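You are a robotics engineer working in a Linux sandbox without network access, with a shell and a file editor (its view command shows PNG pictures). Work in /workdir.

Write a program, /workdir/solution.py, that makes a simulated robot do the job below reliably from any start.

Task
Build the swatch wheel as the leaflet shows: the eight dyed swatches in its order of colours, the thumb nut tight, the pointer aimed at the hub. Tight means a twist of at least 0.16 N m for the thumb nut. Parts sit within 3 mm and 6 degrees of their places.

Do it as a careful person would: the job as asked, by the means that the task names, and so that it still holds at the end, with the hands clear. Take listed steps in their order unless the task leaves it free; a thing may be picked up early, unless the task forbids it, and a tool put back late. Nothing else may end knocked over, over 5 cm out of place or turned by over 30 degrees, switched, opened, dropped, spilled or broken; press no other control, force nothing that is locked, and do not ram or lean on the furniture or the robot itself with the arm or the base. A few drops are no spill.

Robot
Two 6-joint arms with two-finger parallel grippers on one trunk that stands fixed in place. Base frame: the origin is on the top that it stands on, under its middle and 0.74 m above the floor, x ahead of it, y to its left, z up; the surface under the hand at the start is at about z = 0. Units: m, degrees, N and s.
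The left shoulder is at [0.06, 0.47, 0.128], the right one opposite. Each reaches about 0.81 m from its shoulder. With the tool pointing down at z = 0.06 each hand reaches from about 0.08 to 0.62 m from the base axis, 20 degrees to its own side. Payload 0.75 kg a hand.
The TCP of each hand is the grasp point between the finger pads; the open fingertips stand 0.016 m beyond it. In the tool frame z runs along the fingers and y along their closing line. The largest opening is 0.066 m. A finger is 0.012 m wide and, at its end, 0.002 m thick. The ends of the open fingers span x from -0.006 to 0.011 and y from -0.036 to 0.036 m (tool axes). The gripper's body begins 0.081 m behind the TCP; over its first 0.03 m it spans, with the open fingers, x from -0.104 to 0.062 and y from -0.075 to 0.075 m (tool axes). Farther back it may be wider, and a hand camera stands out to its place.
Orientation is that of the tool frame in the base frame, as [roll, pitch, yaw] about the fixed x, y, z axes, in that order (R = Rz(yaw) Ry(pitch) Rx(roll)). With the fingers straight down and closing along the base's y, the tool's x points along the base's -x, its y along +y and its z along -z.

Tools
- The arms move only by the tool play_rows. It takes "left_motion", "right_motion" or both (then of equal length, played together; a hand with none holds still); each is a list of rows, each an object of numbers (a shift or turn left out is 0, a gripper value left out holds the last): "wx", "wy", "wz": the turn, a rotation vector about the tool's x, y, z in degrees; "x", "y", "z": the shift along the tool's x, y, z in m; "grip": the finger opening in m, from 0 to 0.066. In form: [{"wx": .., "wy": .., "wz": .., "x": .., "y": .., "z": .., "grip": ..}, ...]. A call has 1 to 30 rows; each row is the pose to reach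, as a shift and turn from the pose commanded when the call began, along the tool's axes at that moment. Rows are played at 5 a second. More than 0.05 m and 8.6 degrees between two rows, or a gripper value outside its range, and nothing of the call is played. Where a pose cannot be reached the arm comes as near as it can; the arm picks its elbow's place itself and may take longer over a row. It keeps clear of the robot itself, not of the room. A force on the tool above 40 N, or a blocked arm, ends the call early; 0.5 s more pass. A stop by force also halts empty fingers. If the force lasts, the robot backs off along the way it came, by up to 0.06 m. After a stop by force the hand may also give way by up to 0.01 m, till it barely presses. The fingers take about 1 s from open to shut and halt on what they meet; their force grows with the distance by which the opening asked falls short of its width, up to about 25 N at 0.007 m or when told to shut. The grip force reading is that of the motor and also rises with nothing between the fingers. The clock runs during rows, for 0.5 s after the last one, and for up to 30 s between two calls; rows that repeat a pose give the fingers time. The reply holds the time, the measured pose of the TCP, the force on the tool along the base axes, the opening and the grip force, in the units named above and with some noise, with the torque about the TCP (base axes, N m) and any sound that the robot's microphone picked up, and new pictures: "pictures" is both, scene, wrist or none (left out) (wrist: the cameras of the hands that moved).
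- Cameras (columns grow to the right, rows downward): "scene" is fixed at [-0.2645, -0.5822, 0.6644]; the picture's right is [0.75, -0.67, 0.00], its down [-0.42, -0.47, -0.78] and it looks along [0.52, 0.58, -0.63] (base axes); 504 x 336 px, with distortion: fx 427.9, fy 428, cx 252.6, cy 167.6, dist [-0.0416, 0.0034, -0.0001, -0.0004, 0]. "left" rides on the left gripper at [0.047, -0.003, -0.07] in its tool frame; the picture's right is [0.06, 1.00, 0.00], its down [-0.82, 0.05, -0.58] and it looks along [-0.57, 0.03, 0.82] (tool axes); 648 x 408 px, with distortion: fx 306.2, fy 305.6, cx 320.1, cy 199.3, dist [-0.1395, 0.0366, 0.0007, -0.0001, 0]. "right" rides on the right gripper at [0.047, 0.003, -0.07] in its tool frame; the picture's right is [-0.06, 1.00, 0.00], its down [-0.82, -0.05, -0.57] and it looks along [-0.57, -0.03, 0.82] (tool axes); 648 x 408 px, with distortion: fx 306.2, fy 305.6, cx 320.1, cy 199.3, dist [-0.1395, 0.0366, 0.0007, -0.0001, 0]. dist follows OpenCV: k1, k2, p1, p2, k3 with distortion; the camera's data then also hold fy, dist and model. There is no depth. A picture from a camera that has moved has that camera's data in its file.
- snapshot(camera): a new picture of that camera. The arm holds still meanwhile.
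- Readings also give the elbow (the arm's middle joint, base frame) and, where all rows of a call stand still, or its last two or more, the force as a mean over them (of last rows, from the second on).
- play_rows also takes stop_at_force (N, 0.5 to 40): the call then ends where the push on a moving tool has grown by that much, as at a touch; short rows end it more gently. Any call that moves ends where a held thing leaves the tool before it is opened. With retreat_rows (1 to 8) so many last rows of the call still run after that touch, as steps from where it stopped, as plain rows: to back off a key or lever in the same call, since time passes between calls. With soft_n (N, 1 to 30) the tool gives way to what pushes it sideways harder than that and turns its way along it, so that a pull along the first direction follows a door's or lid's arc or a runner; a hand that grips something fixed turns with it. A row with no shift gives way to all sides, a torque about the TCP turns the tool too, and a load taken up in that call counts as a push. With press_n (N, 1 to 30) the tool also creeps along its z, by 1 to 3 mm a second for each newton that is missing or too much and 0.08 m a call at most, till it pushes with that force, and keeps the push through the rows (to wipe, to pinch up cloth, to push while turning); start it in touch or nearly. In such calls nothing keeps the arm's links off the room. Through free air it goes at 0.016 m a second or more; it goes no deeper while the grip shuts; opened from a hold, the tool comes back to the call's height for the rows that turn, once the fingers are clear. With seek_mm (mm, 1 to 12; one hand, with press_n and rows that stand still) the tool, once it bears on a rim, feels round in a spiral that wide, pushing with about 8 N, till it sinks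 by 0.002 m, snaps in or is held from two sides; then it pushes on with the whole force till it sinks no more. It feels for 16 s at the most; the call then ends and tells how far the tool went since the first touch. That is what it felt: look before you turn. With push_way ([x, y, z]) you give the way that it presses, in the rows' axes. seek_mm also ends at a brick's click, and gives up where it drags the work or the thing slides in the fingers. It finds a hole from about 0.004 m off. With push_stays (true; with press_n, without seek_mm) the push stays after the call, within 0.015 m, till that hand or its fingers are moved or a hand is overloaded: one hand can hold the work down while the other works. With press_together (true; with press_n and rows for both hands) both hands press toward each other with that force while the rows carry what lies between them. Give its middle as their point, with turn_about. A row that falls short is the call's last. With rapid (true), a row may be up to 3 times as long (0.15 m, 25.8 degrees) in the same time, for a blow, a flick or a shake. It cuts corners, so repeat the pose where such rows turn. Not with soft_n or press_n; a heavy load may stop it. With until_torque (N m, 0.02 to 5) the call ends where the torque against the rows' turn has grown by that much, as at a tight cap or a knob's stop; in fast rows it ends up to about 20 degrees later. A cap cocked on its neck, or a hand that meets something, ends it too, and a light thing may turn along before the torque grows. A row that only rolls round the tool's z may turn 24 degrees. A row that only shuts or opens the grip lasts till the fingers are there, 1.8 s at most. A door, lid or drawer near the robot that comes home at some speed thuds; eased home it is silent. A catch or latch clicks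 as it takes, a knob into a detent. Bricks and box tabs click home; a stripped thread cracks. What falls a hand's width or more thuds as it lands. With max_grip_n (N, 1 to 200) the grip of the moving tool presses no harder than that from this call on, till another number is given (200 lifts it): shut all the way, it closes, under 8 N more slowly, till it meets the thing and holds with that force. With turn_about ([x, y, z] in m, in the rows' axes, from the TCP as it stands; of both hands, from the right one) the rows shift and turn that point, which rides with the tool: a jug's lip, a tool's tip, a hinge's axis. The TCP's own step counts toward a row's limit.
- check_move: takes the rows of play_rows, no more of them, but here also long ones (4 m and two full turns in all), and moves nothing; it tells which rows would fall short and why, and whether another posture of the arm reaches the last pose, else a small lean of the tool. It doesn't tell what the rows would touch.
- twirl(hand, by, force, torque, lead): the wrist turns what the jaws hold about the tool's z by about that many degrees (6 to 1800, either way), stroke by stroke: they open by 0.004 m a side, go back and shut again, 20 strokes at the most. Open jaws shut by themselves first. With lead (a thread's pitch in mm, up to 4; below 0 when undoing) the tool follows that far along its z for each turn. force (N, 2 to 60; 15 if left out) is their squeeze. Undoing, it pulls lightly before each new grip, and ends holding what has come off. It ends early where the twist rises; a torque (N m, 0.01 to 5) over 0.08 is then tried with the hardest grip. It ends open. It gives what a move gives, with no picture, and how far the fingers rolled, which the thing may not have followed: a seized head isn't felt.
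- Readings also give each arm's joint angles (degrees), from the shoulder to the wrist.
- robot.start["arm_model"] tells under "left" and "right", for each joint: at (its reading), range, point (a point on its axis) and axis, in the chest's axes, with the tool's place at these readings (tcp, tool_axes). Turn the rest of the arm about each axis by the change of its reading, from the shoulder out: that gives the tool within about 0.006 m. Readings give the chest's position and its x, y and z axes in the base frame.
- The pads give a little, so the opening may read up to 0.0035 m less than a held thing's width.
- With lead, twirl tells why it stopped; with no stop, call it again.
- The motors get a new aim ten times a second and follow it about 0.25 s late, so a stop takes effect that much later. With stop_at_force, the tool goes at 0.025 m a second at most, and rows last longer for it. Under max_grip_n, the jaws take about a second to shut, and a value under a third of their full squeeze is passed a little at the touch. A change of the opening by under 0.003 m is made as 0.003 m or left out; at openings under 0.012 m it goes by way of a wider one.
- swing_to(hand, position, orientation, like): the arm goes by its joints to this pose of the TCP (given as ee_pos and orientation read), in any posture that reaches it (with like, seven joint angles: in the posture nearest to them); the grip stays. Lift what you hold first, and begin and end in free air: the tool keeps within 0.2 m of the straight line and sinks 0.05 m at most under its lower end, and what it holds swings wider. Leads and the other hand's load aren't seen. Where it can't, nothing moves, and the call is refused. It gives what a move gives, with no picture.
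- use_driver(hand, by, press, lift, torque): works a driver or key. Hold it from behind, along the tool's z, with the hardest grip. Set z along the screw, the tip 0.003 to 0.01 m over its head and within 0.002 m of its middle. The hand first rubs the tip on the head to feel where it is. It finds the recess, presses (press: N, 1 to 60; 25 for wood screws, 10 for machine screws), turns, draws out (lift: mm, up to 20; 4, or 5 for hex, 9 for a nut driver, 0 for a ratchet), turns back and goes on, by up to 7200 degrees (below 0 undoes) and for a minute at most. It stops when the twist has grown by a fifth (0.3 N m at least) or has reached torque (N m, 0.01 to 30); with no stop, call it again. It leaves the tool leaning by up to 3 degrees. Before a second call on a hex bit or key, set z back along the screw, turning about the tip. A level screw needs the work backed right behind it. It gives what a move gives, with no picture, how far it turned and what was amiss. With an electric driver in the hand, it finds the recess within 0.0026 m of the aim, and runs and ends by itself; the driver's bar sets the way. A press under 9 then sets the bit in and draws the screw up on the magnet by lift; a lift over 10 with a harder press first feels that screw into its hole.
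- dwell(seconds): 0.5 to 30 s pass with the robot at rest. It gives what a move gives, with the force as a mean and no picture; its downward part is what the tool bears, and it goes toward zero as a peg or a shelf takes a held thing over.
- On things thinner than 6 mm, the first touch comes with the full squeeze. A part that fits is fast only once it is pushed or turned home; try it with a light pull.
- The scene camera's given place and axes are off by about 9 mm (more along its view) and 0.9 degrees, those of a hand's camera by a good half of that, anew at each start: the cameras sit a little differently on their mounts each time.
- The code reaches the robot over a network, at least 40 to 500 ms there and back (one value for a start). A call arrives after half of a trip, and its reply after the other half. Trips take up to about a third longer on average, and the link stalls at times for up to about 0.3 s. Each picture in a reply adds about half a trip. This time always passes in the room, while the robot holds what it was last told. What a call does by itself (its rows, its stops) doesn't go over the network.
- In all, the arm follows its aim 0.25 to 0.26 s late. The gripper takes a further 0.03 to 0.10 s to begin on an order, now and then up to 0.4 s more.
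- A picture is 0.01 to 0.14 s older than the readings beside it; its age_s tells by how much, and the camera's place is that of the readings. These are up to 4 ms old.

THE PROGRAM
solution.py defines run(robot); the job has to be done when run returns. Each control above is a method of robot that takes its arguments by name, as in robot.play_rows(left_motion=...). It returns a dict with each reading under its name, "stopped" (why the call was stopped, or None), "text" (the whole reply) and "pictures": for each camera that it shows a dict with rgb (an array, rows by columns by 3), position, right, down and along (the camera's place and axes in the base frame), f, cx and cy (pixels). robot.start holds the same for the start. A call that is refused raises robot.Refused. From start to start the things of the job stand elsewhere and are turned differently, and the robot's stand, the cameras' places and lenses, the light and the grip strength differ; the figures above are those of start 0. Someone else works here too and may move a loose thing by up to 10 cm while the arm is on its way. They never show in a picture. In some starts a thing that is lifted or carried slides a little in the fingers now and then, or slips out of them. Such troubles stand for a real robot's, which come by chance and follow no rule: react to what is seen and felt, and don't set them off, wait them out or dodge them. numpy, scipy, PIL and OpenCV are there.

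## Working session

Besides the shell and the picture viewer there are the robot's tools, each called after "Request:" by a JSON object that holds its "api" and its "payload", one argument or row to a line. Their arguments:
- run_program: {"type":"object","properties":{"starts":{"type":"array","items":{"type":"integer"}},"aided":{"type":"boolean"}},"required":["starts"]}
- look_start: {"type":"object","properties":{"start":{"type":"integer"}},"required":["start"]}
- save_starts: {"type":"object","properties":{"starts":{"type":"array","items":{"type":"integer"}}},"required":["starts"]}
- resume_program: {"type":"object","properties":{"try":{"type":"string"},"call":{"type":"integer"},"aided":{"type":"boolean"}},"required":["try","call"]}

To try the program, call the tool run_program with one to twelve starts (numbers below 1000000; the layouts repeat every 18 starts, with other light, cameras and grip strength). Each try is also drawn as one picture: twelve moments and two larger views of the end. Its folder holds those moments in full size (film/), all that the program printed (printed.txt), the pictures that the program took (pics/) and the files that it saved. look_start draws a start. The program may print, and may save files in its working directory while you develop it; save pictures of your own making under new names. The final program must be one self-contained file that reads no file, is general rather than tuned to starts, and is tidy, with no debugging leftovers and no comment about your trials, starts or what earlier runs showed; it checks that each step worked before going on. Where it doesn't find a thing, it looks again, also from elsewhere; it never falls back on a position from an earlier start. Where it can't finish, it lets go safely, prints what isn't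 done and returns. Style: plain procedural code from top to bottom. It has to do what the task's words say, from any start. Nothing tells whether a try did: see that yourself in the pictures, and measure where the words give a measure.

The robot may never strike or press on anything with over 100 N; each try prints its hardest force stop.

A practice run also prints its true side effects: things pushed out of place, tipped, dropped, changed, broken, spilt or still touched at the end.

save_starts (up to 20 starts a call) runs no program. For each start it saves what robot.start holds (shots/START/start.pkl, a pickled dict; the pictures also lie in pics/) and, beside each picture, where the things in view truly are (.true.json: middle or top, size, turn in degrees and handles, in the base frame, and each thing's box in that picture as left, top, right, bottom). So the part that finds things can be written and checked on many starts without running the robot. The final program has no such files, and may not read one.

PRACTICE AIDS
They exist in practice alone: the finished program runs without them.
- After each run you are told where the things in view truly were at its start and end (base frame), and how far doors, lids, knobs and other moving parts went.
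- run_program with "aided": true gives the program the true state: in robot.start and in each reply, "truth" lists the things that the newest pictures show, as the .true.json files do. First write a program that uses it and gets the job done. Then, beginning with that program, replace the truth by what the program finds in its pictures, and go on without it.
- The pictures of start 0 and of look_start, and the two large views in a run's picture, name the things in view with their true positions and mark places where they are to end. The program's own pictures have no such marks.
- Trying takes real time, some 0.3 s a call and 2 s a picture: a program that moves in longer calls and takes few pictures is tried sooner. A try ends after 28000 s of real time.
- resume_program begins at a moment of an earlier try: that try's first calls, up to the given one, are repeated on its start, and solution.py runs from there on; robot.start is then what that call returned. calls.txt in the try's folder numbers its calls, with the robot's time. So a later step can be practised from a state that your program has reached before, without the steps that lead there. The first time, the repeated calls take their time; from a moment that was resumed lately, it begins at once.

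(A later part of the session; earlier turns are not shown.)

```bash
cd /workdir; cat src/c_edge.py src/e_room.py src/f_cal.py
```

```text
# ---------------------------------------------------------------- fitting shapes to pictures

def project(view, points):
    """Pixels of points that are given in the camera's axes."""
    k1, k2, p1, p2, k3 = view['dist']
    z = np.maximum(points[..., 2], 1e-3)
    x, y = points[..., 0] / z, points[..., 1] / z
    r2 = np.minimum(x * x + y * y, 3.0)
    k = 1 + r2 * (k1 + r2 * (k2 + r2 * k3))
    return np.stack([(x * k + 2 * p1 * x * y + p2 * (r2 + 2 * x * x)) * view['f'] + view['cx'],
                     (y * k + 2 * p2 * x * y + p1 * (r2 + 2 * y * y)) * view['fy'] + view['cy']], -1)


def rays(view, pixels):
    """Directions in the base frame in which pixels look."""
    lens = np.array([[view['f'], 0, view['cx']], [0, view['fy'], view['cy']], [0, 0, 1]])
    xy = cv2.undistortPoints(np.asarray(pixels, float).reshape(-1, 1, 2), lens, view['dist'])[:, 0]
    return np.c_[xy, np.ones(len(xy))] @ view['camera'][:3, :3].T


def on_level(view, pixels, z):
    way, eye = rays(view, pixels), view['camera'][:3, 3]
    return eye + way * ((z - eye[2]) / np.minimum(way[:, 2], -1e-3))[:, None]


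def inside(view, pixels, margin=3):
    rows, columns = view['rgb'].shape[:2]
    return ((pixels > margin) & (pixels < (columns - 1 - margin, rows - 1 - margin))).all(-1)


def sample(image, pixels):
    grid = np.asarray(pixels, np.float32)
    out = cv2.remap(image, grid.reshape(len(grid), -1, 2), None, cv2.INTER_LINEAR,
                    borderMode=cv2.BORDER_REPLICATE)
    return out.reshape(grid.shape[:-1] + image.shape[2:])


def hidden(points, eye, planes, grow):
    """Which points have a convex solid, grown by that much, between them and the eye."""
    depth = points @ planes[:, :3].T + planes[:, 3] - grow
    rate = (eye - points) @ planes[:, :3].T
    t = -depth / np.where(np.abs(rate) < 1e-12, 1e-12, rate)
    enter = np.where(rate < 0, t, 0).max(1)
    leave = np.where(rate >= 0, t, 1).min(1)
    return np.maximum(enter, 0) < np.minimum(leave, 1)


def in_sight(view, points, others):
    """Which points (base frame) lie in the picture and behind neither a finger nor one of the others."""
    local = carry(inv(view['camera']), points)
    seen = (local[:, 2] > 0.02) & inside(view, project(view, local), view.get('margin', 3))
    for shape, T, grow in view['blinds'] + [(shape, T, 0.001) for shape, T in others]:
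        back = inv(T)
        eye, near = carry(back, view['camera'][:3, 3]), carry(back, points)
        for planes in shape['solids']:
            seen[seen] = ~hidden(near[seen], eye, planes, grow)
    return seen


def visible_edges(view, shape, T, others):
    """Rows of (point, tangent, way into the face that is seen, number of that face, row in the shape)."""
    rows = shape['edges']
    eye = carry(inv(T), view['camera'][:3, 3])
    point, tangent, left, right = rows[:, 0:3], rows[:, 3:6], rows[:, 6:9], rows[:, 9:12]
    sight = unit(eye - point)
    on_left, on_right = (sight * left).sum(1), (sight * right).sum(1)
    smooth = rows[:, 14] > 0
    take_left = np.where(smooth, on_left > 0, on_left > 0.12)
    use = np.where(smooth, on_left * on_right < 0, take_left | (on_right > 0.12))
    use &= np.abs((sight * tangent).sum(1)) < 0.95
    for planes in shape['solids']:
        use[use] = ~hidden(point[use], eye, planes, -0.0003)
    use[use] = in_sight(view, carry(T, point[use]), others)
    inward = np.where(take_left[:, None], np.cross(left, tangent), np.cross(tangent, right))
    face = np.where(take_left, rows[:, 12], rows[:, 13])
    return np.c_[point, tangent, inward, face, np.arange(len(rows))][use & (face >= 0)]


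def edge_pixels(view, edges, T):
    """Where the edges fall in the picture, and their normals there, pointing away from the face."""
    M = inv(view['camera']) @ T
    at = project(view, carry(M, edges[:, :3]))
    along = unit(project(view, carry(M, edges[:, :3] + 1e-4 * edges[:, 3:6])) - at)
    normal = along[:, ::-1] * (1, -1)
    into = project(view, carry(M, edges[:, :3] + 1e-4 * edges[:, 6:9])) - at
    return at, normal * np.where((normal * into).sum(1) > 0, -1, 1)[:, None]


def match_edges(view, edges, T, reach):
    """Seeks each edge within reach pixels, where the colour of its face ends. Gives pixel, normal, contrast."""
    at, normal = edge_pixels(view, edges, T)
    steps = np.arange(-reach - 3, reach + 3.01, 0.5)
    line = at[:, None] + steps[:, None] * normal[:, None]
    side = (normal[:, ::-1] * (1, -1))[:, None]
    colour = (sample(view['soft'], line + side) + sample(view['soft'], line) + sample(view['soft'], line - side)) / 3
    within = sample(view['soft'], at - normal * min(2 + reach / 3, 5))
    own = np.zeros_like(within)
    for face in np.unique(edges[:, 9]):
        own[edges[:, 9] == face] = np.median(within[edges[:, 9] == face], 0)
    own += (within - own) * min(2 / reach, 0.7)
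    change = colour[:, 4:] - colour[:, :-4]
    strength = norm(change)
    leaving = norm(colour[:, 8:] - own[:, None]) - norm(colour[:, :-8] - own[:, None]) > 0
    middle, before, after = strength[:, 2:-2], strength[:, 1:-3], strength[:, 3:-1]
    steps = steps[4:-4]
    score = np.sqrt(middle) * (leaving & (middle >= before) & (middle >= after)) * np.exp(-(steps / reach) ** 2)
    best, row = score.argmax(1), np.arange(len(at))
    a, b, c = before[row, best], middle[row, best], after[row, best]
    shift = steps[best] + 0.5 * np.clip(0.5 * (a - c) / np.minimum(a - 2 * b + c, -1e-6), -0.5, 0.5)
    return at + shift[:, None] * normal, normal, np.where(score[row, best] > 0, b, 0)


def edge_errors(view, points, T, pixels, normal):
    """Distances in pixels from the points to their edges, and how these change with a nudge of T."""
    back = inv(view['camera'])
    world = carry(T, points)
    local = carry(back, world)
    at = project(view, local)
    slope = np.stack([((project(view, local + 1e-5 * axis) - at) * normal).sum(1) / 1e-5
                      for axis in back[:3, :3].T], 1)
    return ((at - pixels) * normal).sum(1), np.c_[slope, np.cross(world - T[:3, 3], slope)]


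def fit(views, shape, guess, doubt, others=(), reaches=(10, 7, 5, 3, 2)):
    """Moves a shape from a guess, known to within doubt (a sigma for each part of a nudge), onto its edges.

    Gives its pose, the share of its edges in sight that were found, their count, and what they tell of the pose.
    """
    T, prior = guess, np.diag(np.asarray(doubt, float) ** -2)
    for reach in reaches:
        sights = [(view, visible_edges(view, shape, T, others)) for view in views]
        matches = [(view, edges[:, :3], *match_edges(view, edges, T, reach)) for view, edges in sights if len(edges) > 11]
        if not matches:
            return {'pose': T, 'share': 0.0, 'count': 0, 'weight': np.zeros((6, 6))}
        contrast = np.concatenate([match[4] for match in matches])
        # Shadow blurs the edges on which a thing stands.
        trust = np.clip((contrast - 4) / 20, 0, 1) * np.concatenate([np.where(m[1][:, 2] < 1e-4, 0.4, 1) for m in matches])
        for _ in range(3):
            errors = [edge_errors(view, points, T, pixels, normal) for view, points, pixels, normal, _ in matches]
            error, slope = map(np.concatenate, zip(*errors))
            weighed = slope.T * trust / (1 + (4 * error / reach) ** 2) * (2 / reach) ** 2
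            T = nudge(T, -np.linalg.solve(weighed @ slope + prior, weighed @ error + prior @ offset(T, guess)))
    found = (np.abs(error) < 1.2) * np.clip((contrast - 4) / 8, 0, 1)
    return {'pose': T, 'share': found.mean(), 'count': len(found), 'weight': weighed @ slope}


# ---------------------------------------------------------------- room to move

MAST = np.array([(*p, z) for z in np.arange(0, 0.3, 0.02) for p in circle(np.interp(z, (0.04, 0.06, 0.12), (0.05, 0.036, 0.022)), 12)])
BOARD_HALF = np.array([0.15, 0.43])
FINGERTIP = 0.0157
HIGH = 0.19
SIGHT = unit(np.array([0.0, -0.22, 1.0]))


def cuboid(xs, ys, zs):
    return np.array([(x, y, z) for x in xs for y in ys for z in zs])


BODY = [cuboid((-0.104, 0.062), (-0.075, 0.075), (-0.081, -0.13)),
        cuboid((0.025, 0.07), (-0.025, 0.025), (-0.06, -0.1)), cuboid((-0.04, 0.04), (-0.04, 0.04), (-0.13, -0.24))]
JAW = np.r_[cuboid((-0.006, 0.011), (0, 0.002), (FINGERTIP,)), cuboid((-0.035, 0.03), (0, 0.042), (-0.081,))]
BODY_PLANES, JAW_PLANES = [hull(block) for block in BODY], hull(JAW)


def downward(azimuth, lean=0.0):
    """Tool axes with the fingers down and the camera's side toward the azimuth, leant about the closing line."""
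    return turn((0, 0, azimuth)) @ np.diag([1.0, -1.0, -1.0]) @ turn((0, lean, 0))


def bearing(arm, point):
    return np.arctan2(*(point[:2] - arm['shoulder'][:2])[::-1])


def on_board(job, points):
    """How far points lie inside the board's outline."""
    return (BOARD_HALF - np.abs(carry(inv(job['board']), points)[..., :2])).min(-1)


def ground(job, points):
    return np.where(on_board(job, points) > -0.002, BOARD, TABLE)


def free_room(job, points):
    """How far points keep from the camera's mast and from the leaflet, which leans back behind the board."""
    x, y, z = carry(inv(job['board']), points).T
    leaflet = np.maximum(BOARD_HALF[0] + 0.02 + 0.5 * z - x, np.abs(y - 0.02) - 0.25)
    return min(np.maximum(leaflet, z - 0.3).min(), norm(points[:, :2]).min() - 0.022)


def obstacles(job, *but):
    """Points on the edges of all parts but those named."""
    points = [carry(T, SHAPE[kind_of(name)]['rough']) for name, T in job['at'].items() if name not in but]
    return np.vstack(points + [MAST])


def clearance(job, T, opening, points):
    """The room left round the hand; the body's counts less, since it needs more."""
    local = carry(inv(T), points[norm(points - T[:3, 3]) < 0.25])
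    jaw = np.c_[local[:, 0], np.abs(local[:, 1]) - opening / 2, local[:, 2]]
    body = carry(T, np.vstack(BODY))
    room = [free_room(job, body), body[:, 2].min() - BOARD]
    room += [(local @ planes[:, :3].T + planes[:, 3]).max(1).min(initial=1) for planes in BODY_PLANES]
    return min(min(room) - 0.006, (jaw @ JAW_PLANES[:, :3].T + JAW_PLANES[:, 3]).max(1).min(initial=1))


def raised(arm, q, height):
    """Joint angles with the tool at least that high, turned up and drawn in where the arm would fall short."""
    T = true_pose(arm, q)
    if T[2, 3] >= height:
        return q
    out = heading(bearing(arm, T[:3, 3]))
    for back in np.arange(0, 0.1, 0.005):
        step = np.r_[(height - T[2, 3]) * UP - 0.5 * back * out, 5 * back * np.cross(out, UP)]
        lifted = joints_for(arm, nudge(T, step))
        if slack(lifted) > 0:
            break
    return np.clip(lifted, JOINT_LOW, JOINT_HIGH)


def route(arm, q, height, rolling):
    """Joint angles that lead up to a height and across to above q, the wrist rolling over that stretch of the way."""
    first, last = raised(arm, arm['q'], height), raised(arm, q, height)
    path = []
    for done in np.linspace(0, 1, 3 + int(np.abs(last - first).max() / 0.14)):
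        path.append(raised(arm, first + (last - first) * np.r_[[done] * 5, np.interp(done, rolling, (0, 1))], height))
    return path


def room_along(job, arm, path):
    name, held = arm['holds'] or (None, None)
    points, room = obstacles(job, name), 1.0
    for T in (true_pose(arm, q) for q in path):
        room = min(room, clearance(job, T, arm['gap'], points))
        if name:
            corners = carry(T @ held, SHAPE[kind_of(name)]['corners'])
            middle = corners.mean(0)
            aside = norm((points - middle)[:, :2]) - norm((corners - middle)[:, :2]).max()
            room = min(room, np.maximum(aside, corners[:, 2].min() - points[:, 2]).min())
    return room


def travel(job, arm, q, grip=None):
    """Takes the tool up, across and down to where the joints have these angles; a part is carried low."""
    if not arm['aim known']:
        swing(job, arm, raised(arm, np.clip(arm['q'], JOINT_LOW, JOINT_HIGH), tool(arm)[2, 3] + 0.02))
    best, room = None, -1
    for height in (0.09, 0.11, 0.13, 0.15, 0.17) * bool(arm['holds']) + (HIGH, HIGH + 0.04):
        for rolling in ((0, 1), (0.5, 1), (0, 0.5), (0.35, 0.65)):
            path = route(arm, q, height, rolling)
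            gain = min(room_along(job, arm, path), 0.02) - room
            if gain > 0.002:
                best, room = path, room + gain
            if room >= 0.018:
                return follow(job, arm, best + [q], 0.04, grip)
    note('  tight travel', room)  #dev
    return follow(job, arm, best + [q], 0.04, grip)


def park(job, arm):
    """Folds the arm up over its own end of the table."""
    place = arm['shoulder'] * (1, 1.04, 0) + (0.27, 0, 0.27)
    q = joints_for(arm, pose(place, downward(np.pi, -20 * DEG)))
    if np.abs(q - arm['q']).max() > 3 * DEG:
        travel(job, arm, q)


def make_way(job, arm):
    park(job, job['left' if arm['hand'] == 'right' else 'right'])


def viewpoint(job, arm, target, roll, distance):
    """Joint angles from which the hand's camera sees a point, with the wrist rolled about that far; or None."""
    way = bearing(arm, target)
    points = obstacles(job)
    for extra in (0, -0.3, 0.3, -0.6, 0.6):
        for lean in np.array([0, 10, 20, -10, 30, 40, 50]) * DEG:
            axes = turn(lean * np.cross(heading(way), UP)) @ downward(way + np.pi + roll + extra)
            T = pose(target - axes @ carry(arm['mount'], distance * SIGHT), axes)
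            q = joints_for(arm, T)
            if slack(q) > 2 * DEG and T[2, 3] > 0.06 and clearance(job, T, OPEN, points) > 0.02:
                return q
    return None


def look_at(job, arm, target, roll, distance):
    q = viewpoint(job, arm, np.asarray(target, float), roll, distance)
    if q is None:
        return None
    make_way(job, arm)
    travel(job, arm, q, grip=OPEN)
    return look(job, arm)


# ---------------------------------------------------------------- calibration

# How far off the joints' readings, the arm's foot and the camera's seat on the hand may be.
ARM_DOUBT = np.r_[np.array([0.4, 0.4, 0.4, 1.5, 1.5, 1.5]) * DEG, [0.003] * 3, [0.35 * DEG] * 3,
                  [0.005] * 3, [0.3 * DEG] * 3]
SIGHTING_DOUBT = np.array([0.0002] * 3 + [0.15 * DEG] * 3)


def find_mount(arm, views):
    """Finds how the camera sits on the hand from where the dark fingers stand in its pictures."""
    views = [dict(view, camera=arm['mount'], blinds=[]) for view in views]
    fingers = [(view, FINGER[side], pose((0, side * view['gap'] / 2, 0))) for view in views for side in FINGER]
    shifts = cuboid(*[np.arange(-13.5, 14, 1.5) * 0.001] * 3)
    score = 0
    for view, shape, T in fingers:
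        edges = visible_edges(view, shape, T, [])[::2]
        normal, light = edge_pixels(view, edges, T)[1], view['soft'].max(2)
        at = project(view, carry(inv(arm['mount']), carry(T, edges[:, :3]) - shifts[:, None]))
        score += np.clip(sample(light, at + 4 * normal) - sample(light, at - 4 * normal), -40, 40).sum(1)
    step = np.r_[shifts[score.argmax()], 0, 0, 0]
    for reach in (10, 8, 6, 4, 3, 2, 2):
        weight = np.diag(ARM_DOUBT[12:] ** -2)
        pull = weight @ step
        for view, shape, T in fingers:
            view['camera'] = nudge(arm['mount'], step)
            edges = visible_edges(view, shape, T, [])
            pixels, normal, contrast = match_edges(view, edges, T, reach)
            error, slope = edge_errors(view, edges[:, :3], T, pixels, normal)
            slope = -slope @ lever(view['camera'], T)
            weighed = slope.T * np.minimum(contrast / 25, 1) / (1 + (4 * error / reach) ** 2)
            weight, pull = weight + weighed @ slope, pull + weighed @ error
        step = step - np.linalg.solve(weight, pull)
    arm['error'][12:], arm['mount found'] = step, (step, weight)


def lever(origin, T):
    """Turns a nudge of origin into the nudge of a pose T that rides with it."""
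    A = np.eye(6)
    A[:3, 3:] = np.cross(np.eye(3), T[:3, 3] - origin[:3, 3]).T
    return A


def record(view, name, found):
    """Keeps a fitted part with its view, in the camera's axes."""
    B = np.kron(np.eye(2), view['camera'][:3, :3])
    spread = np.linalg.inv(B.T @ found['weight'] @ B + np.eye(6)) * 2 + np.diag(SIGHTING_DOUBT ** 2)
    view['seen'][name] = (inv(view['camera']) @ found['pose'], np.linalg.inv(spread))


def adjust(job, views):
    """Solves for the errors of both arms and the poses of the parts that agree best with all sightings."""
    names = sorted({name for view in views for name in view['seen']})
    arms = {hand: 18 * i + np.arange(18) for i, hand in enumerate(HANDS)}
    parts = {name: 36 + 6 * i + np.arange(6) for i, name in enumerate(names)}
    for loose in (1e4, 300, 30, 10, 10):
        terms = []
        for hand in HANDS:
            error, (mount, weight) = job[hand]['error'], job[hand]['mount found']
            terms.append((arms[hand][:12], np.eye(12), np.diag(ARM_DOUBT[:12] ** -2), error[:12]))
            terms.append((arms[hand][12:], np.eye(6), weight, error[12:] - mount))
        for name in names:
            T = job['at'][name]
            error = np.r_[T[2, 3] - BOARD, np.cross(UP, T[:3, 2])[:2]]
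            weight = np.diag(np.array([0.0002, 0.1 * DEG, 0.1 * DEG]) ** -2) * (name == 'stand' or name in job['level'])
            terms.append((parts[name], np.eye(6)[2:5], weight, error))
            terms.append((parts[name], np.eye(6), np.eye(6), np.zeros(6)))
        for view in views:
            arm = job[view['hand']]
            camera = aim_view(arm, view)['camera']
            moved = [aim_view(dict(arm, error=arm['error'] + step), dict(view))['camera'] for step in np.eye(18) * 1e-5]
            slope = np.array([offset(other, camera) for other in moved]).T / 1e-5
            B = np.kron(np.eye(2), camera[:3, :3])
            for name, (local, weight) in view['seen'].items():
                T, weight = camera @ local, B @ weight @ B.T
                spin = yaw_of(inv(T) @ job['at'][name])
                error = offset(T @ flat(0, 0, 0, spin * (abs(spin) > 15 * DEG)), job['at'][name])
                terms.append((np.r_[arms[view['hand']], parts[name]], np.c_[lever(camera, T) @ slope, -np.eye(6)],
                              weight / (1 + error @ weight @ error / (6 * loose)), error))
        H, g = np.zeros((36 + 6 * len(names),) * 2), np.zeros(36 + 6 * len(names))
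        for where, slope, weight, error in terms:
            H[np.ix_(where, where)] += slope.T @ weight @ slope
            g[where] += slope.T @ weight @ error
        step = -np.linalg.solve(H, g)
        for hand in HANDS:
            job[hand]['error'] += step[arms[hand]]
        for name in names:
            job['at'][name] = nudge(job['at'][name], step[parts[name]])
    for view in views:
        aim_view(job[view['hand']], view)
```

```bash
cd /workdir; cat src/g_find.py src/h_survey.py src/i_plan.py
```

```text
# ---------------------------------------------------------------- finding the parts

# Ranges of hue (degrees), saturation and brightness, each taken against the grey of the board.
COLOUR = {'stand': (-180, 180, 0, 0.2, -2, -0.18), 'spacer': (-180, 180, 0, 0.25, -2, -0.28),
          'collar': (-180, 180, 0, 0.2, 0.18, 2), 'board': (-180, 180, 0, 0.1, -0.2, 0.2),
          'cover': (-14, 4, 0.25, 0.65, -2, -0.15), 'wheel': (-3, 16, 0.2, 0.55, -0.3, 2),
          'nut': (12, 36, 0.22, 2, -2, 2), 'pointer': (2, 36, 0.47, 2, -2, 2),
          'green': (50, 100, 0.3, 2, -2, 2), 'yellow': (17, 40, 0.3, 2, -0.4, 2), 'orange': (-4, 14, 0.45, 2, -0.5, 2),
          'red': (-40, -14, 0.5, 2, -2, 2), 'pink': (-80, -45, 0.22, 2, -2, 2), 'purple': (-135, -88, 0.3, 2, -2, 2),
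          'blue': (-195, -150, 0.3, 2, -2, 2), 'teal': (125, 162, 0.35, 2, -2, 2)}
# A point of each shape where its colour shows, and the turn that brings the shape back onto itself.
MARK = {'stand': (0, 0, 0.016), 'collar': (0.012, 0, 0.02), 'wheel': (0.05, 0, 0.007), 'swatch': (0, 0, 0.017),
        'cover': (0.012, 0, 0.017), 'spacer': (0.007, 0, 0.009), 'nut': (0.01, 0, 0.016), 'pointer': (-0.015, 0, 0.066)}
PERIOD = {'stand': 360, 'wheel': 45, 'swatch': 360, 'pointer': 360}
LEAFLET = {'solids': [hull(np.r_[cuboid((0.165, 0.5), (-0.26, 0.3), (0,)), cuboid((0.305, 0.5), (-0.26, 0.3), (0.28,))])]}
SLAB = {'solids': [hull(cuboid((-0.148, 0.148), (-0.428, 0.428), (0, BOARD - 0.004)))]}
NEAR = np.array([0.003] * 3 + [3 * DEG] * 3)
LEVEL = np.array([0.004, 0.004, 0.0004, 0.3 * DEG, 0.3 * DEG, 8 * DEG])
LOOSE = np.array([0.006] * 3 + [12 * DEG] * 3)


def pixels_of(view, points):
    return project(view, carry(inv(view['camera']), points))


def others_than(job, *names):
    return [(SLAB, job['board'])] + [(SHAPE[kind_of(name)], T) for name, T in job['at'].items() if name not in names]


def study(job, view):
    """Adds to a view which pixels the fingers leave free, its colours, and its edges in eight directions."""
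    if 'free' in view:
        return
    rows, columns = view['rgb'].shape[:2]
    grid = np.stack(np.meshgrid(np.arange(1.5, columns, 4), np.arange(1.5, rows, 4)), -1)
    free = in_sight(view, view['camera'][:3, 3] + 0.2 * rays(view, grid), []).reshape(grid.shape[:2])
    view['free'] = cv2.resize(cv2.erode(free.astype(np.uint8), np.ones((3, 3))), (columns, rows)).astype(bool)
    arm = job[view['hand']]
    spots = carry(job['board'], cuboid(np.arange(-0.09, 0.1, 0.01), np.arange(-0.37, 0.38, 0.01), (BOARD,)))
    spots = spots[in_sight(view, spots, others_than(job)) & (norm(spots - view['camera'][:3, 3]) < 0.5)]
    if len(spots) > 60 or 'grey' not in arm:
        colours = sample(view['soft'], pixels_of(view, spots)[:, None])[:, 0]
        tinge = np.ptp(colours, axis=1) / colours.mean(1)
        arm['grey'] = np.percentile(colours[tinge <= np.percentile(tinge, 60)], 60, axis=0)
    red, green, blue = np.log((view['soft'] + 15) / (arm['grey'] + 15)).astype(np.float32).transpose(2, 0, 1)
    warm, leafy = (red - blue) / 2 ** 0.5, (2 * green - red - blue) / 6 ** 0.5
    view['tint'] = np.arctan2(leafy, warm) / DEG, np.hypot(warm, leafy), (red + green + blue) / 3
    smooth = cv2.GaussianBlur(view['soft'], (0, 0), 1.0)
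    across, down = cv2.Sobel(smooth, -1, 1, 0) / 8, cv2.Sobel(smooth, -1, 0, 1) / 8
    slopes = np.array([norm(across * np.cos(a) + down * np.sin(a)) for a in np.arange(8) * np.pi / 8], np.float32)
    slopes = np.maximum(slopes - np.roll(slopes, 4, 0), 0) * view['free']
    view['slopes'] = np.array([cv2.GaussianBlur(cv2.dilate(s / (s + 4), np.ones((3, 3))), (0, 0), 1.0) for s in slopes])


def coloured(view, name):
    hue, saturation, light = view['tint']
    h0, h1, s0, s1, l0, l1 = COLOUR[name]
    return view['free'] & ((hue - h0) % 360 <= h1 - h0) & (saturation >= s0) & (saturation < s1) & (light > l0) & (light < l1)


def find_board(job, views):
    """Lays the board's outline where it has most grey within it and most wood round it."""
    cell = 0.0025
    field = np.stack(np.meshgrid(np.arange(0, 0.7, cell), np.arange(-0.7, 0.7, cell), [BOARD], indexing='ij'), -1)[:, :, 0]
    votes = np.zeros(field.shape[:2])
    for view in views:
        study(job, view)
        local = carry(inv(view['camera']), field)
        pixels = project(view, local)
        vote = sample(coloured(view, 'board').astype(np.float32) - coloured(view, 'wheel'), pixels)
        votes += vote * (inside(view, pixels) & (local[..., 2] > 0.05) & (norm(local) < 0.55))
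    span = np.stack(np.meshgrid(np.arange(-100, 101), np.arange(-200, 201), [0], indexing='ij'), -1)[:, :, 0] * cell
    best = -np.inf
    for yaw in np.arange(-10, 10.1, 0.5) * DEG:
        depth = on_board({'board': flat(0, 0, 0, yaw)}, span)
        score = cv2.filter2D(np.clip(votes, -1, 1), -1, np.sign(depth) * (depth > -0.02), borderType=cv2.BORDER_CONSTANT)
        if score.max() > best:
            best, job['board'] = score.max(), flat(*field.reshape(-1, 3)[score.argmax(), :2], 0, yaw)


def faces_of(kind):
    """A pose for each face on which a shape may rest on a level top at z = 0."""
    turns = [(0, 0, 0)] + [(np.pi / 2, 0, 0), (-np.pi / 2, 0, 0), (0, np.pi / 2, 0)] * (kind == 'pointer')
    return [pose(-(SHAPE[kind]['corners'] @ turn(vector)[2]).min() * UP, turn(vector)) for vector in turns]


def resting_ways(kind):
    yaws = np.arange(0, PERIOD.get(kind, 1), 5 if kind == 'wheel' else 10) * DEG
    return [flat(0, 0, 0, yaw) @ face for face in faces_of(kind) for yaw in yaws]


def resting_face(name, T):
    return min(faces_of(kind_of(name)), key=lambda face: tilt_of(T @ inv(face)))


def levelled(job, name, T):
    """The pose flat on the board or the table that is next to T, or None."""
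    corners, face = SHAPE[kind_of(name)]['corners'], resting_face(name, T)
    middle = carry(T, corners.mean(0))
    level = flat(0, 0, ground(job, middle), yaw_of(T @ inv(face))) @ face
    shift = middle - carry(level, corners.mean(0))
    return flat(*shift[:2], 0) @ level if abs(shift[2]) < 0.008 else None


def best_place(view, shape, places, way):
    """The one among the places where the edges of a shape, turned that way, show best; with a score."""
    middle = pose(np.median(places, 0)) @ way
    edges = visible_edges(dict(view, blinds=[], margin=-300), shape, middle, [])
    if len(edges) < 12:
        return 0.0, middle
    edges = edges[::1 + len(edges) // 90]
    normal = edge_pixels(view, edges, middle)[1]
    direction = np.round(np.arctan2(normal[:, 1], normal[:, 0]) / (np.pi / 8)).astype(int) % 8
    pixels = pixels_of(view, places[:, None] + carry(way, edges[:, :3])).round().astype(int)
    x, y = np.clip(pixels, 0, np.array(view['free'].shape[::-1]) - 1).transpose(2, 0, 1)
    score = view['slopes'][direction, y, x].sum(1) / (view['free'][y, x].sum(1) + 0.3 * len(edges))
    return score.max(), pose(places[score.argmax()]) @ way


def seek(job, view, name, heights=None):
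    """Looks for a part anywhere in a view; gives the best fit, or None."""
    study(job, view)
    kind, eye = kind_of(name), view['camera'][:3, 3]
    shape, others = SHAPE[kind], others_than(job, name)
    mask = coloured(view, name)
    if kind == 'stand':
        mask = cv2.GaussianBlur(mask + 0.6 * ~view['free'], (0, 0), 25) > 0.75
    _, labels, boxes, _ = cv2.connectedComponentsWithStats(mask.astype(np.uint8))
    guesses, patches = [], 0
    for label in 1 + np.argsort(-boxes[1:, 4])[:25]:
        stride = 1 + np.searchsorted((150, 2500, 20000), boxes[label, 4])
        pixels = np.argwhere(labels[::stride, ::stride] == label)[:, ::-1] * stride
        if len(pixels) < 8 or patches == 4:
            break
        spots = on_level(view, pixels, BOARD)
        near = (norm(spots - eye) < 0.5) & (on_board(job, spots) > (-0.03 if kind in ('stand', 'wheel') else -0.2))
        near[near] = in_sight(view, spots[near], others + [(LEAFLET, job['board'])])
        if near.sum() < max(8, 0.1 * len(pixels)):
            continue
        patches += 1
        for way in resting_ways(kind):
            mark = carry(way, MARK[kind])
            for height in heights or (BOARD, TABLE):
                places = on_level(view, pixels[near], height + mark[2]) - mark
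                inward = on_board(job, carry(way, (0, 0, 0.03)) + places)
                places = places if heights else places[inward > -0.02 if height == BOARD else inward < 0.01]
                if len(places):
                    guesses.append(best_place(view, shape, places, way))
    guesses.sort(key=lambda guess: -guess[0])
    fits = [fit([view], shape, T, LOOSE if heights else LEVEL, others, (6, 4, 3, 2)) for score, T in guesses[:6] if score > 0.15]
    if fits and max(map(merit, fits)) < 0.7 and kind != 'pointer':
        fits += [fit([view], shape, T, LOOSE, others, (8, 6, 5, 4, 3, 2, 2)) for _, T in guesses[:3]]
    return max(fits, key=merit, default=None)


def merit(found):
    return found['share'] * found['count'] / (found['count'] + 20)


def close_to(views, T):
    return [view for view in views if norm(T[:3, 3] - view['camera'][:3, 3]) < 0.45]


def refit(job, views, name, T, doubt=NEAR, reaches=(10, 7, 5, 3, 2)):
    """Fits a part in views, starting from about where it is."""
    return fit(close_to(views, T), SHAPE[kind_of(name)], T, doubt, others_than(job, name), reaches)


def locate(job, views, name, T, doubt=NEAR):
    """Fits a loose part, as lying flat unless it clearly doesn't."""
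    found = refit(job, views, name, T, doubt)
    level = levelled(job, name, found['pose'])
    if level is None:
        return found
    lying = refit(job, views, name, level, LEVEL, (6, 4, 3, 2))
    depth = on_board(job, carry(lying['pose'], SHAPE[kind_of(name)]['corners'].mean(0)))
    return lying if lying['share'] > found['share'] - (0.15 if abs(depth) > 0.015 else 0.03) else found


def find(job, views, name, heights=None):
    """Looks for a part in views and keeps the pose that most of them bear out; tells whether there is one."""
    best = 12
    for view in views:
        found = seek(job, view, name, heights)
        if found is None or found['share'] < 0.55:
            continue
        T = locate(job, views, name, found['pose'], LOOSE)['pose']
        fits = [refit(job, [other], name, T, NEAR / 3, (4, 3, 2)) for other in views]
        support = sum((each['share'] - 0.5) * min(each['count'], 100) for each in fits)
        if support > best:
            best, job['at'][name] = support, T
        if best > 70:
            break
    return best > 12


# ---------------------------------------------------------------- the first look round

# For each hand: the wrist's roll and the distance of its looks at the stand; a spot, a roll and a distance for the rest.
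STAND_LOOKS = {'left': [(100, 0.26), (-110, 0.26), (155, 0.24)], 'right': [(80, 0.28), (-80, 0.28)]}
FIELD_LOOKS = {'left': [((0.3, 0.42), 20, 0.34), ((0.28, 0.36), -120, 0.3), ((0.18, 0.17), -60, 0.32),
                        ((0.44, 0.1), 40, 0.3), ((0.22, 0.04), -30, 0.32)],
               'right': [((0.22, -0.13), 30, 0.32), ((0.44, -0.14), -40, 0.32), ((0.22, -0.34), -120, 0.32),
                         ((0.44, -0.36), 110, 0.32), ((0.34, -0.24), 155, 0.3), ((0.45, -0.38), -10, 0.3)]}


class Trouble(Exception):
    """A step that cannot be done."""


def sight_stand(job, view):
    """Seeks the stand in a view of an arm whose errors are not yet known."""
    found = seek(job, view, 'stand', heights=(BOARD - 0.018, BOARD, BOARD + 0.018))
    if found is None or found['share'] < 0.55 or found['count'] < 120:
        return False
    record(view, 'stand', found)
    if found['weight'][5, 5] > job.get('stand turn', 0):
        job['at']['stand'], job['stand turn'] = found['pose'], found['weight'][5, 5]
    return True


def tour(job, arm):
    """Takes an arm round the stand and its half of the field; gives the pictures."""
    views = []
    for shift in (0, 0.12, -0.12, 0.24, -0.24):
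        middle = job['at'].get('stand', job['board'])[:3, 3] + (0, shift, 0.02)
        view = look_at(job, arm, middle, 0, 0.3)
        if view is None:
            continue
        if 'mount found' not in arm:
            arm['finger views'] = []
            for opening in (0.036, 0.014):
                set_grip(job, arm, opening)
                arm['finger views'].append(look(job, arm))
            find_mount(arm, [view] + arm['finger views'])
        views.append(aim_view(arm, view))
        if sight_stand(job, view):
            break
    else:
        raise Trouble('the stand is not in sight')
    for roll, distance in STAND_LOOKS[arm['hand']]:
        view = look_at(job, arm, job['at']['stand'][:3, 3] + 0.02 * UP, roll * DEG, distance)
        if view is not None:
            sight_stand(job, view)
            views.append(view)
    views += [look_at(job, arm, (*spot, 0.02), roll * DEG, distance) for spot, roll, distance in FIELD_LOOKS[arm['hand']]]
    return [view for view in views if view is not None]


def calibrate(job, views):
    """Finds the arms' errors, the board and the parts from the pictures of both tours."""
    for hand in HANDS:
        find_mount(job[hand], job[hand].pop('finger views') + [view for view in views if view['hand'] == hand])
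    adjust(job, views)
    find_board(job, views)
    for names in (PARTS[2:-3], [], PARTS[1:]):
        for name in names:
            if name not in job['at']:
                find(job, sorted(views, key=lambda view: (view['hand'] == 'left') == (name in POCKET or name == 'pointer')), name)
        for view in views:
            view['seen'] = {}
            for name, T in job['at'].items():
                found = refit(job, [view], name, T, NEAR / 2, (7, 4, 3, 2))
                if found['share'] > 0.55 and found['count'] > 30 and name != 'pointer':
                    record(view, name, found)
        job['level'] = {name for name, T in job['at'].items() if tilt_of(T) < 3 * DEG and abs(T[2, 3] - BOARD) < 0.003}
        adjust(job, views)
    find_board(job, views)
    for name, T in job['at'].items():
        job['at'][name] = locate(job, views, name, T)['pose']


def survey(job):
    for hand in HANDS:
        swing(job, job[hand], raised(job[hand], np.clip(job[hand]['q'], JOINT_LOW, JOINT_HIGH), 0.24))
    calibrate(job, [view for hand in HANDS for view in tour(job, job[hand])])


# ---------------------------------------------------------------- choosing grips

# Width of each part between the fingers, and how high over its underside their tips are set.
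GRIP = {'collar': (0.040, 0.004), 'wheel': (0.0316, 0.010), 'swatch': (0.054, 0.007), 'cover': (0.0354, 0.007),
        'spacer': (0.022, 0.0018), 'nut': (0.0318, 0.004), 'pointer': (0.014, 0.044)}
ROUND = ('collar', 'cover', 'spacer', 'nut')
# How far the fingers may lean against a part's axis when it goes into its place; the nut is turned about their line.
STEEPEST = {'nut': 0, 'wheel': 10, 'swatch': 20, 'pointer': 30}
PAD = np.array([0.0005, 0.0, FINGERTIP - 0.005])
HOVER = 0.04


def opening_for(name, spare=0.016):
    return min(GRIP[kind_of(name)][0] + spare, OPEN)


def entry_of(name):
    """How high over its place a part begins to fit."""
    return {'swatch': 0.007, 'pointer': 0.0256 - SEAT['pointer']}.get(kind_of(name)) or AXLE_TOP - SEAT[name]


def hover_over(name):
    return max(entry_of(name) + 0.014, 0.028)


def grip_pose(name, azimuth, lean):
    """The tool's pose in the axes of a part that it grips."""
    axes = downward(azimuth, lean)
    height = GRIP[kind_of(name)][1] + 0.005 * np.cos(lean) + 0.007 * abs(np.sin(lean))
    return pose(height * UP - axes @ PAD, axes)


def grips(name, steepest):
    kind = kind_of(name)
    azimuths = {'swatch': (90, 270), 'pointer': (0, 90, 180, 270)}.get(kind, range(0, 360, 15))
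    return [grip_pose(name, azimuth * DEG, lean * DEG) for azimuth in azimuths for lean in range(-steepest, steepest + 1, 10)]


def over_ground(job, P, G, opening):
    """The grip, moved up the part's axis as far as the fingertips need to clear the ground; or None."""
    tips = cuboid((-0.006, 0.011), (-opening / 2 - 0.002, 0, opening / 2 + 0.002), (FINGERTIP,))
    for rise in np.arange(0, 0.0071, 0.001):
        lifted = pose(rise * P[2, :3]) @ G
        points = carry(P @ lifted, tips)
        if (points[:, 2] - ground(job, points)).min() > 0.001:
            return lifted
    return None


def strain(job, arm, T, rise, opening, points):
    """What it costs an arm to have its tool at T and come there from that far above; infinite where it can't."""
    spare = min(slack(joints_for(arm, pose(height * UP) @ T)) for height in (0, rise))
    if spare < 1.5 * DEG:
        return np.inf
    room = clearance(job, T, opening, points)
    if room < 0.0008:
        return np.inf
    return 0.002 / room + 2 * DEG / spare + (np.arccos(-T[2, 2]) / (15 * DEG)) ** 2


def spins(name, goal):
    """The poses in which a part may be put in place of this one."""
    step = 45 if name == 'wheel' else 15 if name in ROUND else 360
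    return [goal @ flat(0, 0, 0, spin * DEG) for spin in range(0, 360, step)]


def best_goal(job, arm, name, G, goals, points):
    """Among (pose, rise, cost), the cheapest place to take a part to in this grip: gives its cost and pose."""
    return min(((cost + strain(job, arm, P @ G, rise, opening_for(name, 0.008), points), P)
                for goal, rise, cost in goals for P in spins(name, goal)), key=lambda option: option[0])


def picks(job, name, P, options):
    """The ways to grip a part at P, as (cost, arm, grip), the cheapest first."""
    points, opening = obstacles(job, name), opening_for(name)
    options = [over_ground(job, P, G, opening) for G in options if (P @ G)[2, 2] < -0.55]
    ways = [(strain(job, job[hand], P @ G, HOVER, opening, points), job[hand], G)
            for hand in HANDS for G in options if G is not None]
    return sorted((way for way in ways if way[0] < np.inf), key=lambda way: way[0])


def plan(job, name, ways, goals):
    """The cheapest move (cost, arm, grip, goal) from one of the ways to grip a part to one of the goals, or None."""
    points, known, best = obstacles(job, name), {}, (np.inf,)
    for cost, arm, G in ways:
        if cost >= best[0] or not goals:
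            break
        key = (arm['hand'], *G[2, :3].round(3)) if name in ROUND else len(known)
        if key not in known:
            known[key] = best_goal(job, arm, name, G, goals, points)
        if cost + known[key][0] < best[0]:
            best = (cost + known[key][0], arm, G, known[key][1])
    return best if len(best) > 1 else None


def last_move(job, name, P, goal):
    """The move that takes a part from P into its place."""
    options = grips(name, STEEPEST.get(kind_of(name), 40))
    if name == 'pointer':
        options = [G for G in options if abs(G[1, 1]) > 0.9]
    return plan(job, name, picks(job, name, P, options), [(goal, hover_over(name), 0)])


def free_spots(job, name):
    """Level spots with room to set a part down, the nearest to it first."""
    radius = SHAPE[kind_of(name)]['radius']
    spots, points = cuboid(np.arange(0.16, 0.47, 0.02), np.arange(-0.4, 0.41, 0.02), (0,)), obstacles(job, name)
    room = np.array([norm((points - spot)[:, :2]).min() for spot in spots])
    room = np.minimum(room, norm((spots - job['at']['stand'][:3, 3])[:, :2]) - SHAPE['wheel']['radius'])
    spots = spots[(room > radius + (0.04 if name == 'pointer' else 0.022)) & (np.abs(on_board(job, spots)) > radius + 0.01)]
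    chosen = []
    for spot in spots[np.argsort(norm(spots - job['at'][name][:3, 3]))]:
        if all(norm(spot - other) > 0.05 for other in chosen):
            chosen.append(spot)
    return [spot + ground(job, spot) * UP for spot in chosen]


def move_aside(job, name, face, options, onward):
    """The move that sets a part down on a face, at a spot from which onward(pose) knows a cheap way on."""
    ways, goals = picks(job, name, job['at'][name], options), []
    for spot in free_spots(job, name) * bool(ways):
        poses = [flat(*spot, yaw * DEG) @ face for yaw in range(0, PERIOD.get(kind_of(name), 1), 30)]
        move = plan(job, name, ways, [(P, HOVER, then[0]) for P in poses for then in [onward(P)] if then])
        goals += [move] * bool(move)
        if len(goals) == 4:
            break
    return min(goals, key=lambda move: move[0], default=None)


def staging_move(job, name, goal):
    """For a part that can't go straight into its place, the move that brings it nearer to that."""
    move = move_aside(job, name, np.eye(4), grips(name, 50), lambda P: last_move(job, name, P, goal))
    if move or name != 'pointer':
        return move
    return move_aside(job, name, resting_face(name, job['at'][name]), grips(name, 110),
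                      lambda P: next(iter(picks(job, name, P, grips(name, 50))), None))
```

```bash
cd /workdir; cat dev.py x5.py x6.py off.py pv.py; ls runs/018_start0 runs/018_start0/pics | head -80; tail -45 runs/018_start0/notes.txt
```

```text
import pickle, time, traceback, sys, os
class Tap:
    def __init__(s, r):
        s.r=r; s.Refused=r.Refused; s.start=r.start; s.log=[]; s.n=0; s.rec('start',{},r.start); s.truth={}; s.tr(r.start)
    def tr(s,q):
        for t in q.get('truth') or []: s.truth[t['name'].replace(' swatch','').replace('wheel stand','stand').replace('pointer post','pointer').split()[-1]]=t
    def rec(s,name,kw,r):
        q=dict(r); q['call']=(name,kw); q['pictures']={c:dict(p,rgb=cv2.imencode('.png',p['rgb'])[1]) for c,p in (r.get('pictures') or {}).items()}; s.log.append(q)
    def __getattr__(s,name):
        def f(**kw):
            s.n+=1
            try: r=getattr(s.r,name)(**kw)
            except s.Refused as e:
                s.log.append(dict(call=(name,kw),refused=str(e),pictures={})); note('REFUSED',name,e); raise
            s.rec(name,kw,r); s.tr(r)
            extra=[l for l in r['text'].split('\n') if not l.startswith(('left_','right_','chest ','time:','pictures','left joints allow','right joints allow','truth','taken'))]
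            if extra or r.get('stopped'): note('  TEXT',name,r.get('stopped'),' | '.join(extra)[:500])
            return r
        return f
TAP=None; OUT=[]
def note(*a):
    with np.printoptions(precision=2,suppress=True,linewidth=200):
        OUT.append(f"[{TAP.n} {next((q['time'] for q in TAP.log[::-1] if 'time' in q),0):.0f}s] "+' '.join(f'{x:.2f}' if isinstance(x,float) else str(x) for x in a))
def mm(v): return np.asarray(v)*([1e3]*3+[57.3]*3)[:len(v)]
def truth_pose(name):
    t=TAP.truth[name]; a=t['yaw']*DEG; c=np.array(t['centre'])+heading(a)*{'stand':-0.032,'pointer':0.0145}.get(name,0)
    return flat(c[0],c[1],c[2]-t['size'][2]/2,a)
def say_truth(name):
    t=TAP.truth.get(name); note('   truth',name,t and (t['centre'],t['yaw'],t['tilt'],t['foot_top_z']),t and {k:v for k,v in t.items() if k not in('name','centre','size','yaw','tilt','foot_top_z','box')} or '')
def checkpoint(job,tag):
    pickle.dump({k:v for k,v in job.items() if k!='robot'},open(f'ck_{tag}.pkl','wb')); note('CHECKPOINT',tag,'call',TAP.n)
def restore(robot,path):
    job=pickle.load(open(path,'rb')); job['robot']=robot; take_in(job,robot.start); return job
def dev_run(robot,body):
    global TAP
    TAP=Tap(robot); OUT.clear(); t0=time.time(); c0=time.process_time()
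    try: body(TAP)
    except Exception: note(traceback.format_exc()); print('EXC',traceback.format_exc().split('\n')[-2][:100])
    finally:
        note('real',time.time()-t0,'cpu',time.process_time()-c0)
        pickle.dump(TAP.log,open('log.pkl','wb')); open('notes.txt','w').write('\n'.join(OUT)+'\n')
def body(robot):
    job=restore(robot,'/workdir/runs/013_start0/ck_spacer.pkl')
    mount(job,'nut'); mount(job,'pointer')
def run(robot): dev_run(robot,body)
def roll(job,arm,by,step=23*DEG,**o):
    n=int(np.ceil(abs(by)/step)); return play(job,arm,[arm['aim']+np.eye(6)[5]*by*min(i+1,n)/n for i in range(n+1)],**o)
def body(robot):
    job=restore(robot,'/workdir/runs/016_start0/ck_s6.pkl'); arm=job['left']; goal=tool(arm)
    def say(t): note(t,mm(offset(tool(arm),goal)),'q6',arm['q'][5]/DEG,'lag',(arm['aim'][5]-arm['q'][5])/DEG,'gap',arm['gap']*1e3,job['reply']['left_grip_force'],job['reply']['left_force'],job['reply']['left_ft_torque'])
    set_grip(job,arm,0,max_grip_n=200); say('gripped')
    for i in range(22):
        roll(job,arm,(15 if i<3 else 5)*DEG); say('turned')
        if i%3==0 and i>4: look(job,arm); note([TAP.truth[n]['yaw'] for n in('nut','stand','wheel','spacer','cover')],TAP.truth['nut']['centre'])
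def run(robot): dev_run(robot,body)
from ld import *
import glob as _g,json,time,sys
for _f in sorted(_g.glob('/workdir/src/*.py')): exec(compile(open(_f).read(),_f,'exec'))
exec(open('/workdir/dev.py').read())
np.set_printoptions(precision=2,suppress=True,linewidth=200)
class Fake:
    def __init__(s,start): s.start=start
SURV=[(7,0)]+[(8,s) for s in(1,3,4,6,7,10,11,14,15,16)]
def short(n): return n.replace(' swatch','').replace('wheel stand','stand').replace('pointer post','pointer').split()[-1]
def replay(run,s,job=None,upto=None):
    L=load(run,s); job=job or begin(Fake(L[0])); V=[]; T={}
    for i,q in enumerate(L[:upto]):
        for t in q.get('truth') or []: T[short(t['name'])]=t
        if 'left_ee_pos' in q: take_in(job,q)
        if q['call'][0]=='snapshot':
            h=q['call'][1]['camera']; V.append(view_of(job[h],q['pictures'][h])); V[-1]['call']=i; V[-1]['truth']={short(t['name']):t for t in q.get('truth') or []}
    return job,V,T
def tpose(T,name):
    t=T[name]; a=t['yaw']*DEG; c=np.array(t['centre'])+heading(a)*{'stand':-0.032,'pointer':0.0145}.get(name,0)
    return flat(c[0],c[1],c[2]-t['size'][2]/2,a)
def draw(v,W,sc=1,shapes=None):
    im=cv2.resize(v['rgb'],None,fx=sc,fy=sc,interpolation=cv2.INTER_CUBIC)
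    for n,T in W.items():
        e=visible_edges(v,SHAPE[kind_of(n)],T,[(SHAPE[kind_of(m)],b) for m,b in W.items() if m!=n])
        if len(e):
            for p in edge_pixels(v,e,T)[0]:
                x,y=int(round((p[0]+.5)*sc-.5)),int(round((p[1]+.5)*sc-.5)); im[y:y+1+(sc>2),x:x+1+(sc>2)]=(0,255,0) if n not in POCKET else (255,255,255)
    return im
def calibrated(run,s):
    job,V,T=replay(run,s); A,at=pickle.load(open('/workdir/tmp/t2.pkl','rb'))[s]
    for h in HANDS: job[h].update(A[h])
    for v in V: aim_view(job[v['hand']],v)
    names=[n for n in at if n!='stand']
    X=np.array([tpose(T,n)[:2,3] for n in names]); Y=np.array([at[n][:2,3] for n in names]); x,y=X-X.mean(0),Y-Y.mean(0)
    a=np.arctan2((x[:,0]*y[:,1]-x[:,1]*y[:,0]).sum(),(x*y).sum()); G=flat(*Y.mean(0),0,a)@flat(*-X.mean(0),0)
    job['at']=dict(at); b=T['board']; job['board']=G@flat(*b['centre'][:2],0,(b['yaw']+90)*DEG)
    return job,V,T,G
def compare(job,T):
    names=[n for n in job['at']]; mid=lambda n:(SHAPE[kind_of(n)]['corners'].min(0)+SHAPE[kind_of(n)]['corners'].max(0))/2
    X=np.array([T[n]['centre'] for n in names]); Y=np.array([carry(job['at'][n],mid(n)) for n in names]); x,y=(X-X.mean(0))[:,:2],(Y-Y.mean(0))[:,:2]
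    a=np.arctan2((x[:,0]*y[:,1]-x[:,1]*y[:,0]).sum(),(x*y).sum()); G=flat(*Y.mean(0)[:2],0,a)@flat(*-X.mean(0)[:2],0)
    E=(Y-carry(G,X))*1e3; tl=np.array([tilt_of(job['at'][n])/DEG-T[n]['tilt'] for n in names])
    return f"rms {np.sqrt((E**2).mean(0))} missing {[n for n in PARTS if n not in names]} "+' '.join(f'{n}{e}t{t:.0f}' for n,e,t in zip(names,E,tl) if norm(e)>1.8 or abs(t)>2)
def crop(v,n,T,sc=6,r=50,shape=None):
    e=visible_edges(v,shape or SHAPE[kind_of(n)],T,[]); px,nn,c=match_edges(v,e,T,2); at=edge_pixels(v,e,T)[0]; err=((at-px)*nn).sum(1)
    c0=at.mean(0).astype(int); x0,y0=max(c0[0]-r,0),max(c0[1]-r,0); im=cv2.resize((255*(v['rgb'][y0:y0+2*r,x0:x0+2*r]/255)**.7).astype('u1'),None,fx=sc,fy=sc,interpolation=cv2.INTER_CUBIC)
    for p,ok,cc in zip(at,np.abs(err)<1.2,c): cv2.circle(im,tuple(((p-(x0,y0)+.5)*sc).astype(int)),2,(0,255,0) if ok and cc>10 else (0,255,255) if ok and cc>4 else (255,0,0),-1)
    return im
def vw(job,L,i):
    j=max(k for k in range(i) if 'left_ee_pos' in L[k])
    if 'left_finger_gap' in L[j]: take_in(job,L[j])
    h=L[i]['call'][1]['camera']; return view_of(job[h],L[i]['pictures'][h])
def ck(run,s,tag): return pickle.load(open(f'/workdir/runs/{run:03d}_start{s}/ck_{tag}.pkl','rb'))
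def note(*a): print(*a)
# pv.py run start calls... : sheet of the pictures taken at these calls (or all after a call with +N)
import sys; from ld import *
L=load(int(sys.argv[1]),sys.argv[2]); a=sys.argv[3:]
sc=float(a.pop()[1:]) if a[-1][0]=='x' else 0.75
ids=[i for i,q in enumerate(L) if q['pictures'] and i>=int(a[0])] if a[0][0]=='+' else [int(x) for x in a]
ims=[(i,p['rgb']) for i in ids for p in L[i]['pictures'].values()][:12]
sheet([m for _,m in ims],'tmp/pv.png',min(len(ims),max(1,int(2000/(648*sc)))),sc,[i for i,_ in ims])
runs/018_start0:
calls.txt
ck_nut.pkl
film
film.png
log.pkl
notes.txt
pics
printed.txt
solution.py

runs/018_start0/pics:
493_left.json
493_left.png
495_left.json
495_left.png
500_left.json
500_left.png
503_left.json
503_left.png
518_left.json
518_left.png
529_left.json
529_left.png
537_left.json
537_left.png
548_left.json
548_left.png
556_left.json
556_left.png
565_left.json
565_left.png
576_left.json
576_left.png
582_right.json
582_right.png
588_right.json
588_right.png
590_right.json
590_right.png
601_right.json
601_right.png
608_right.json
608_right.png
[77 1044s]     twist 55.82 0.26 0.06 30.30
[80 1048s]   base 0.8667895 446 [ 0.2   0.26 -0.08 -0.17 -0.27 -0.25]
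[80 1048s]   seated? nut 0.9677419 0.9714866 93 [-0.88 -0.18 -0.27  0.04  1.05 90.  ] [-0.68  0.05 -0.02 -0.01  0.03 90.83]
[80 1048s]    truth nut ([0.329, 0.075, 0.107], -7.0, 0, [0.098, 0.115]) 
[80 1048s] CHECKPOINT nut call 80
[80 1048s] pick pointer right [  15.75   24.62   86.13   -1.11   70.39 -125.65]
[85 1064s]   loose pointer 0.9879518 83 [-0.29 -0.35 -0.36 -0.01 -0.13 -0.27]
[86 1066s]     lower [ 1.1   1.07  1.66 -0.   -0.12  0.02] [ 1.  -0.2  1.9]
[86 1066s]     trim 0 [ 1.12  1.07  1.66 -0.   -0.12  0.02]
[87 1068s]     lower [ 0.78  0.65  0.76 -0.08 -0.21  0.08] [1.5 0.8 1.5]
[88 1069s]     trim 1 [ 0.05  0.32 -0.26 -0.19  0.14  0.08]
[91 1072s]   held pointer 0.81 1.0 92 [-0.08  0.03 -0.03 -0.09 -1.29  0.26] gap 12.90
[91 1072s] put pointer 0.25 [ 58.11  34.87  68.28  -1.59  78.75 -30.78]
[93 1077s]   held pointer 0.78 0.95573366 91 [ 0.48  0.08 -0.17 -0.04 -0.24 -0.05] gap 12.90
[93 1077s]   base 0.7532121 217 [-0.68 -0.35  0.98  0.02  0.05  0.24]
[93 1077s]   socket 0.8752455 56 [-0.68  0.6   0.06 -0.26 -0.03  3.16]
[94 1079s]     lower [ 1.08  2.51 -0.01 -0.1  -0.28  0.18] [-5.3 -6.4 -1.4]
[100 1087s]     trim 6 [-0.12  0.58  1.19 -0.63  0.51 -0.04]
[101 1089s]     lower [ 1.5   0.8   5.11  0.1  -0.27  0.05] [3.3 3.9 5.2]
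[102 1090s] put pointer 0.28 [ 57.79  35.76  66.64  -1.81  79.64 -34.18]
[104 1092s]   held pointer 0.78 0.94961685 91 [ 0.04  0.01 -0.09 -0.01 -0.08 -0.07] gap 12.90
[104 1092s]   base 0.72875816 244 [ 0.12 -0.09  0.03 -0.18 -0.01  0.08]
[104 1092s]   socket 0.833282 61 [-0.78  0.58 -0.08  0.12 -0.02 -0.09]
[105 1094s]     lower [ 2.07  2.35  4.52  0.27 -0.14 -0.15] [2.2 3.8 1.3]
[107 1097s]     trim 2 [ 0.44 -0.22 -1.11 -0.85  0.52 -0.08]
[108 1098s]     lower [ 0.58  0.23  3.73  0.27 -0.15 -0.09] [1.5 1.8 2. ]
[109 1100s] put pointer 0.29 [ 57.82  35.83  66.71  -1.86  79.55 -33.96]
[111 1102s]   held pointer 0.78 0.94981074 91 [-0.   -0.03 -0.07  0.03 -0.01  0.02] gap 12.90
[111 1102s]   base 0.73871225 243 [ 0.07  0.17 -0.16  0.16  0.01 -0.08]
[111 1102s]   socket 0.76712847 57 [-0.89  0.51 -0.05  0.06 -0.02  0.07]
[112 1104s]     lower [ 0.76  0.22 -0.77 -0.23  0.1  -0.06] [0.2 1.1 1.6]
[117 1110s]     trim 5 [ 0.45  0.58  0.64 -0.34  0.4  -0.06]
[118 1112s]     lower [ 1.16  0.91  5.84 -0.03 -0.09 -0.17] [3.8 5.4 7. ]
[119 1114s] Traceback (most recent call last):
  File "solution.py", line 1640, in dev_run
    try: body(TAP)
         ~~~~^^^^^
  File "solution.py", line 1647, in body
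    mount(job,'nut'); mount(job,'pointer')
                      ~~~~~^^^^^^^^^^^^^^^
  File "solution.py", line 1600, in mount
    raise Trouble('stuck with it')
<run_path>.Trouble: stuck with it

[119 1114s] real 459.93 cpu 2.98
```

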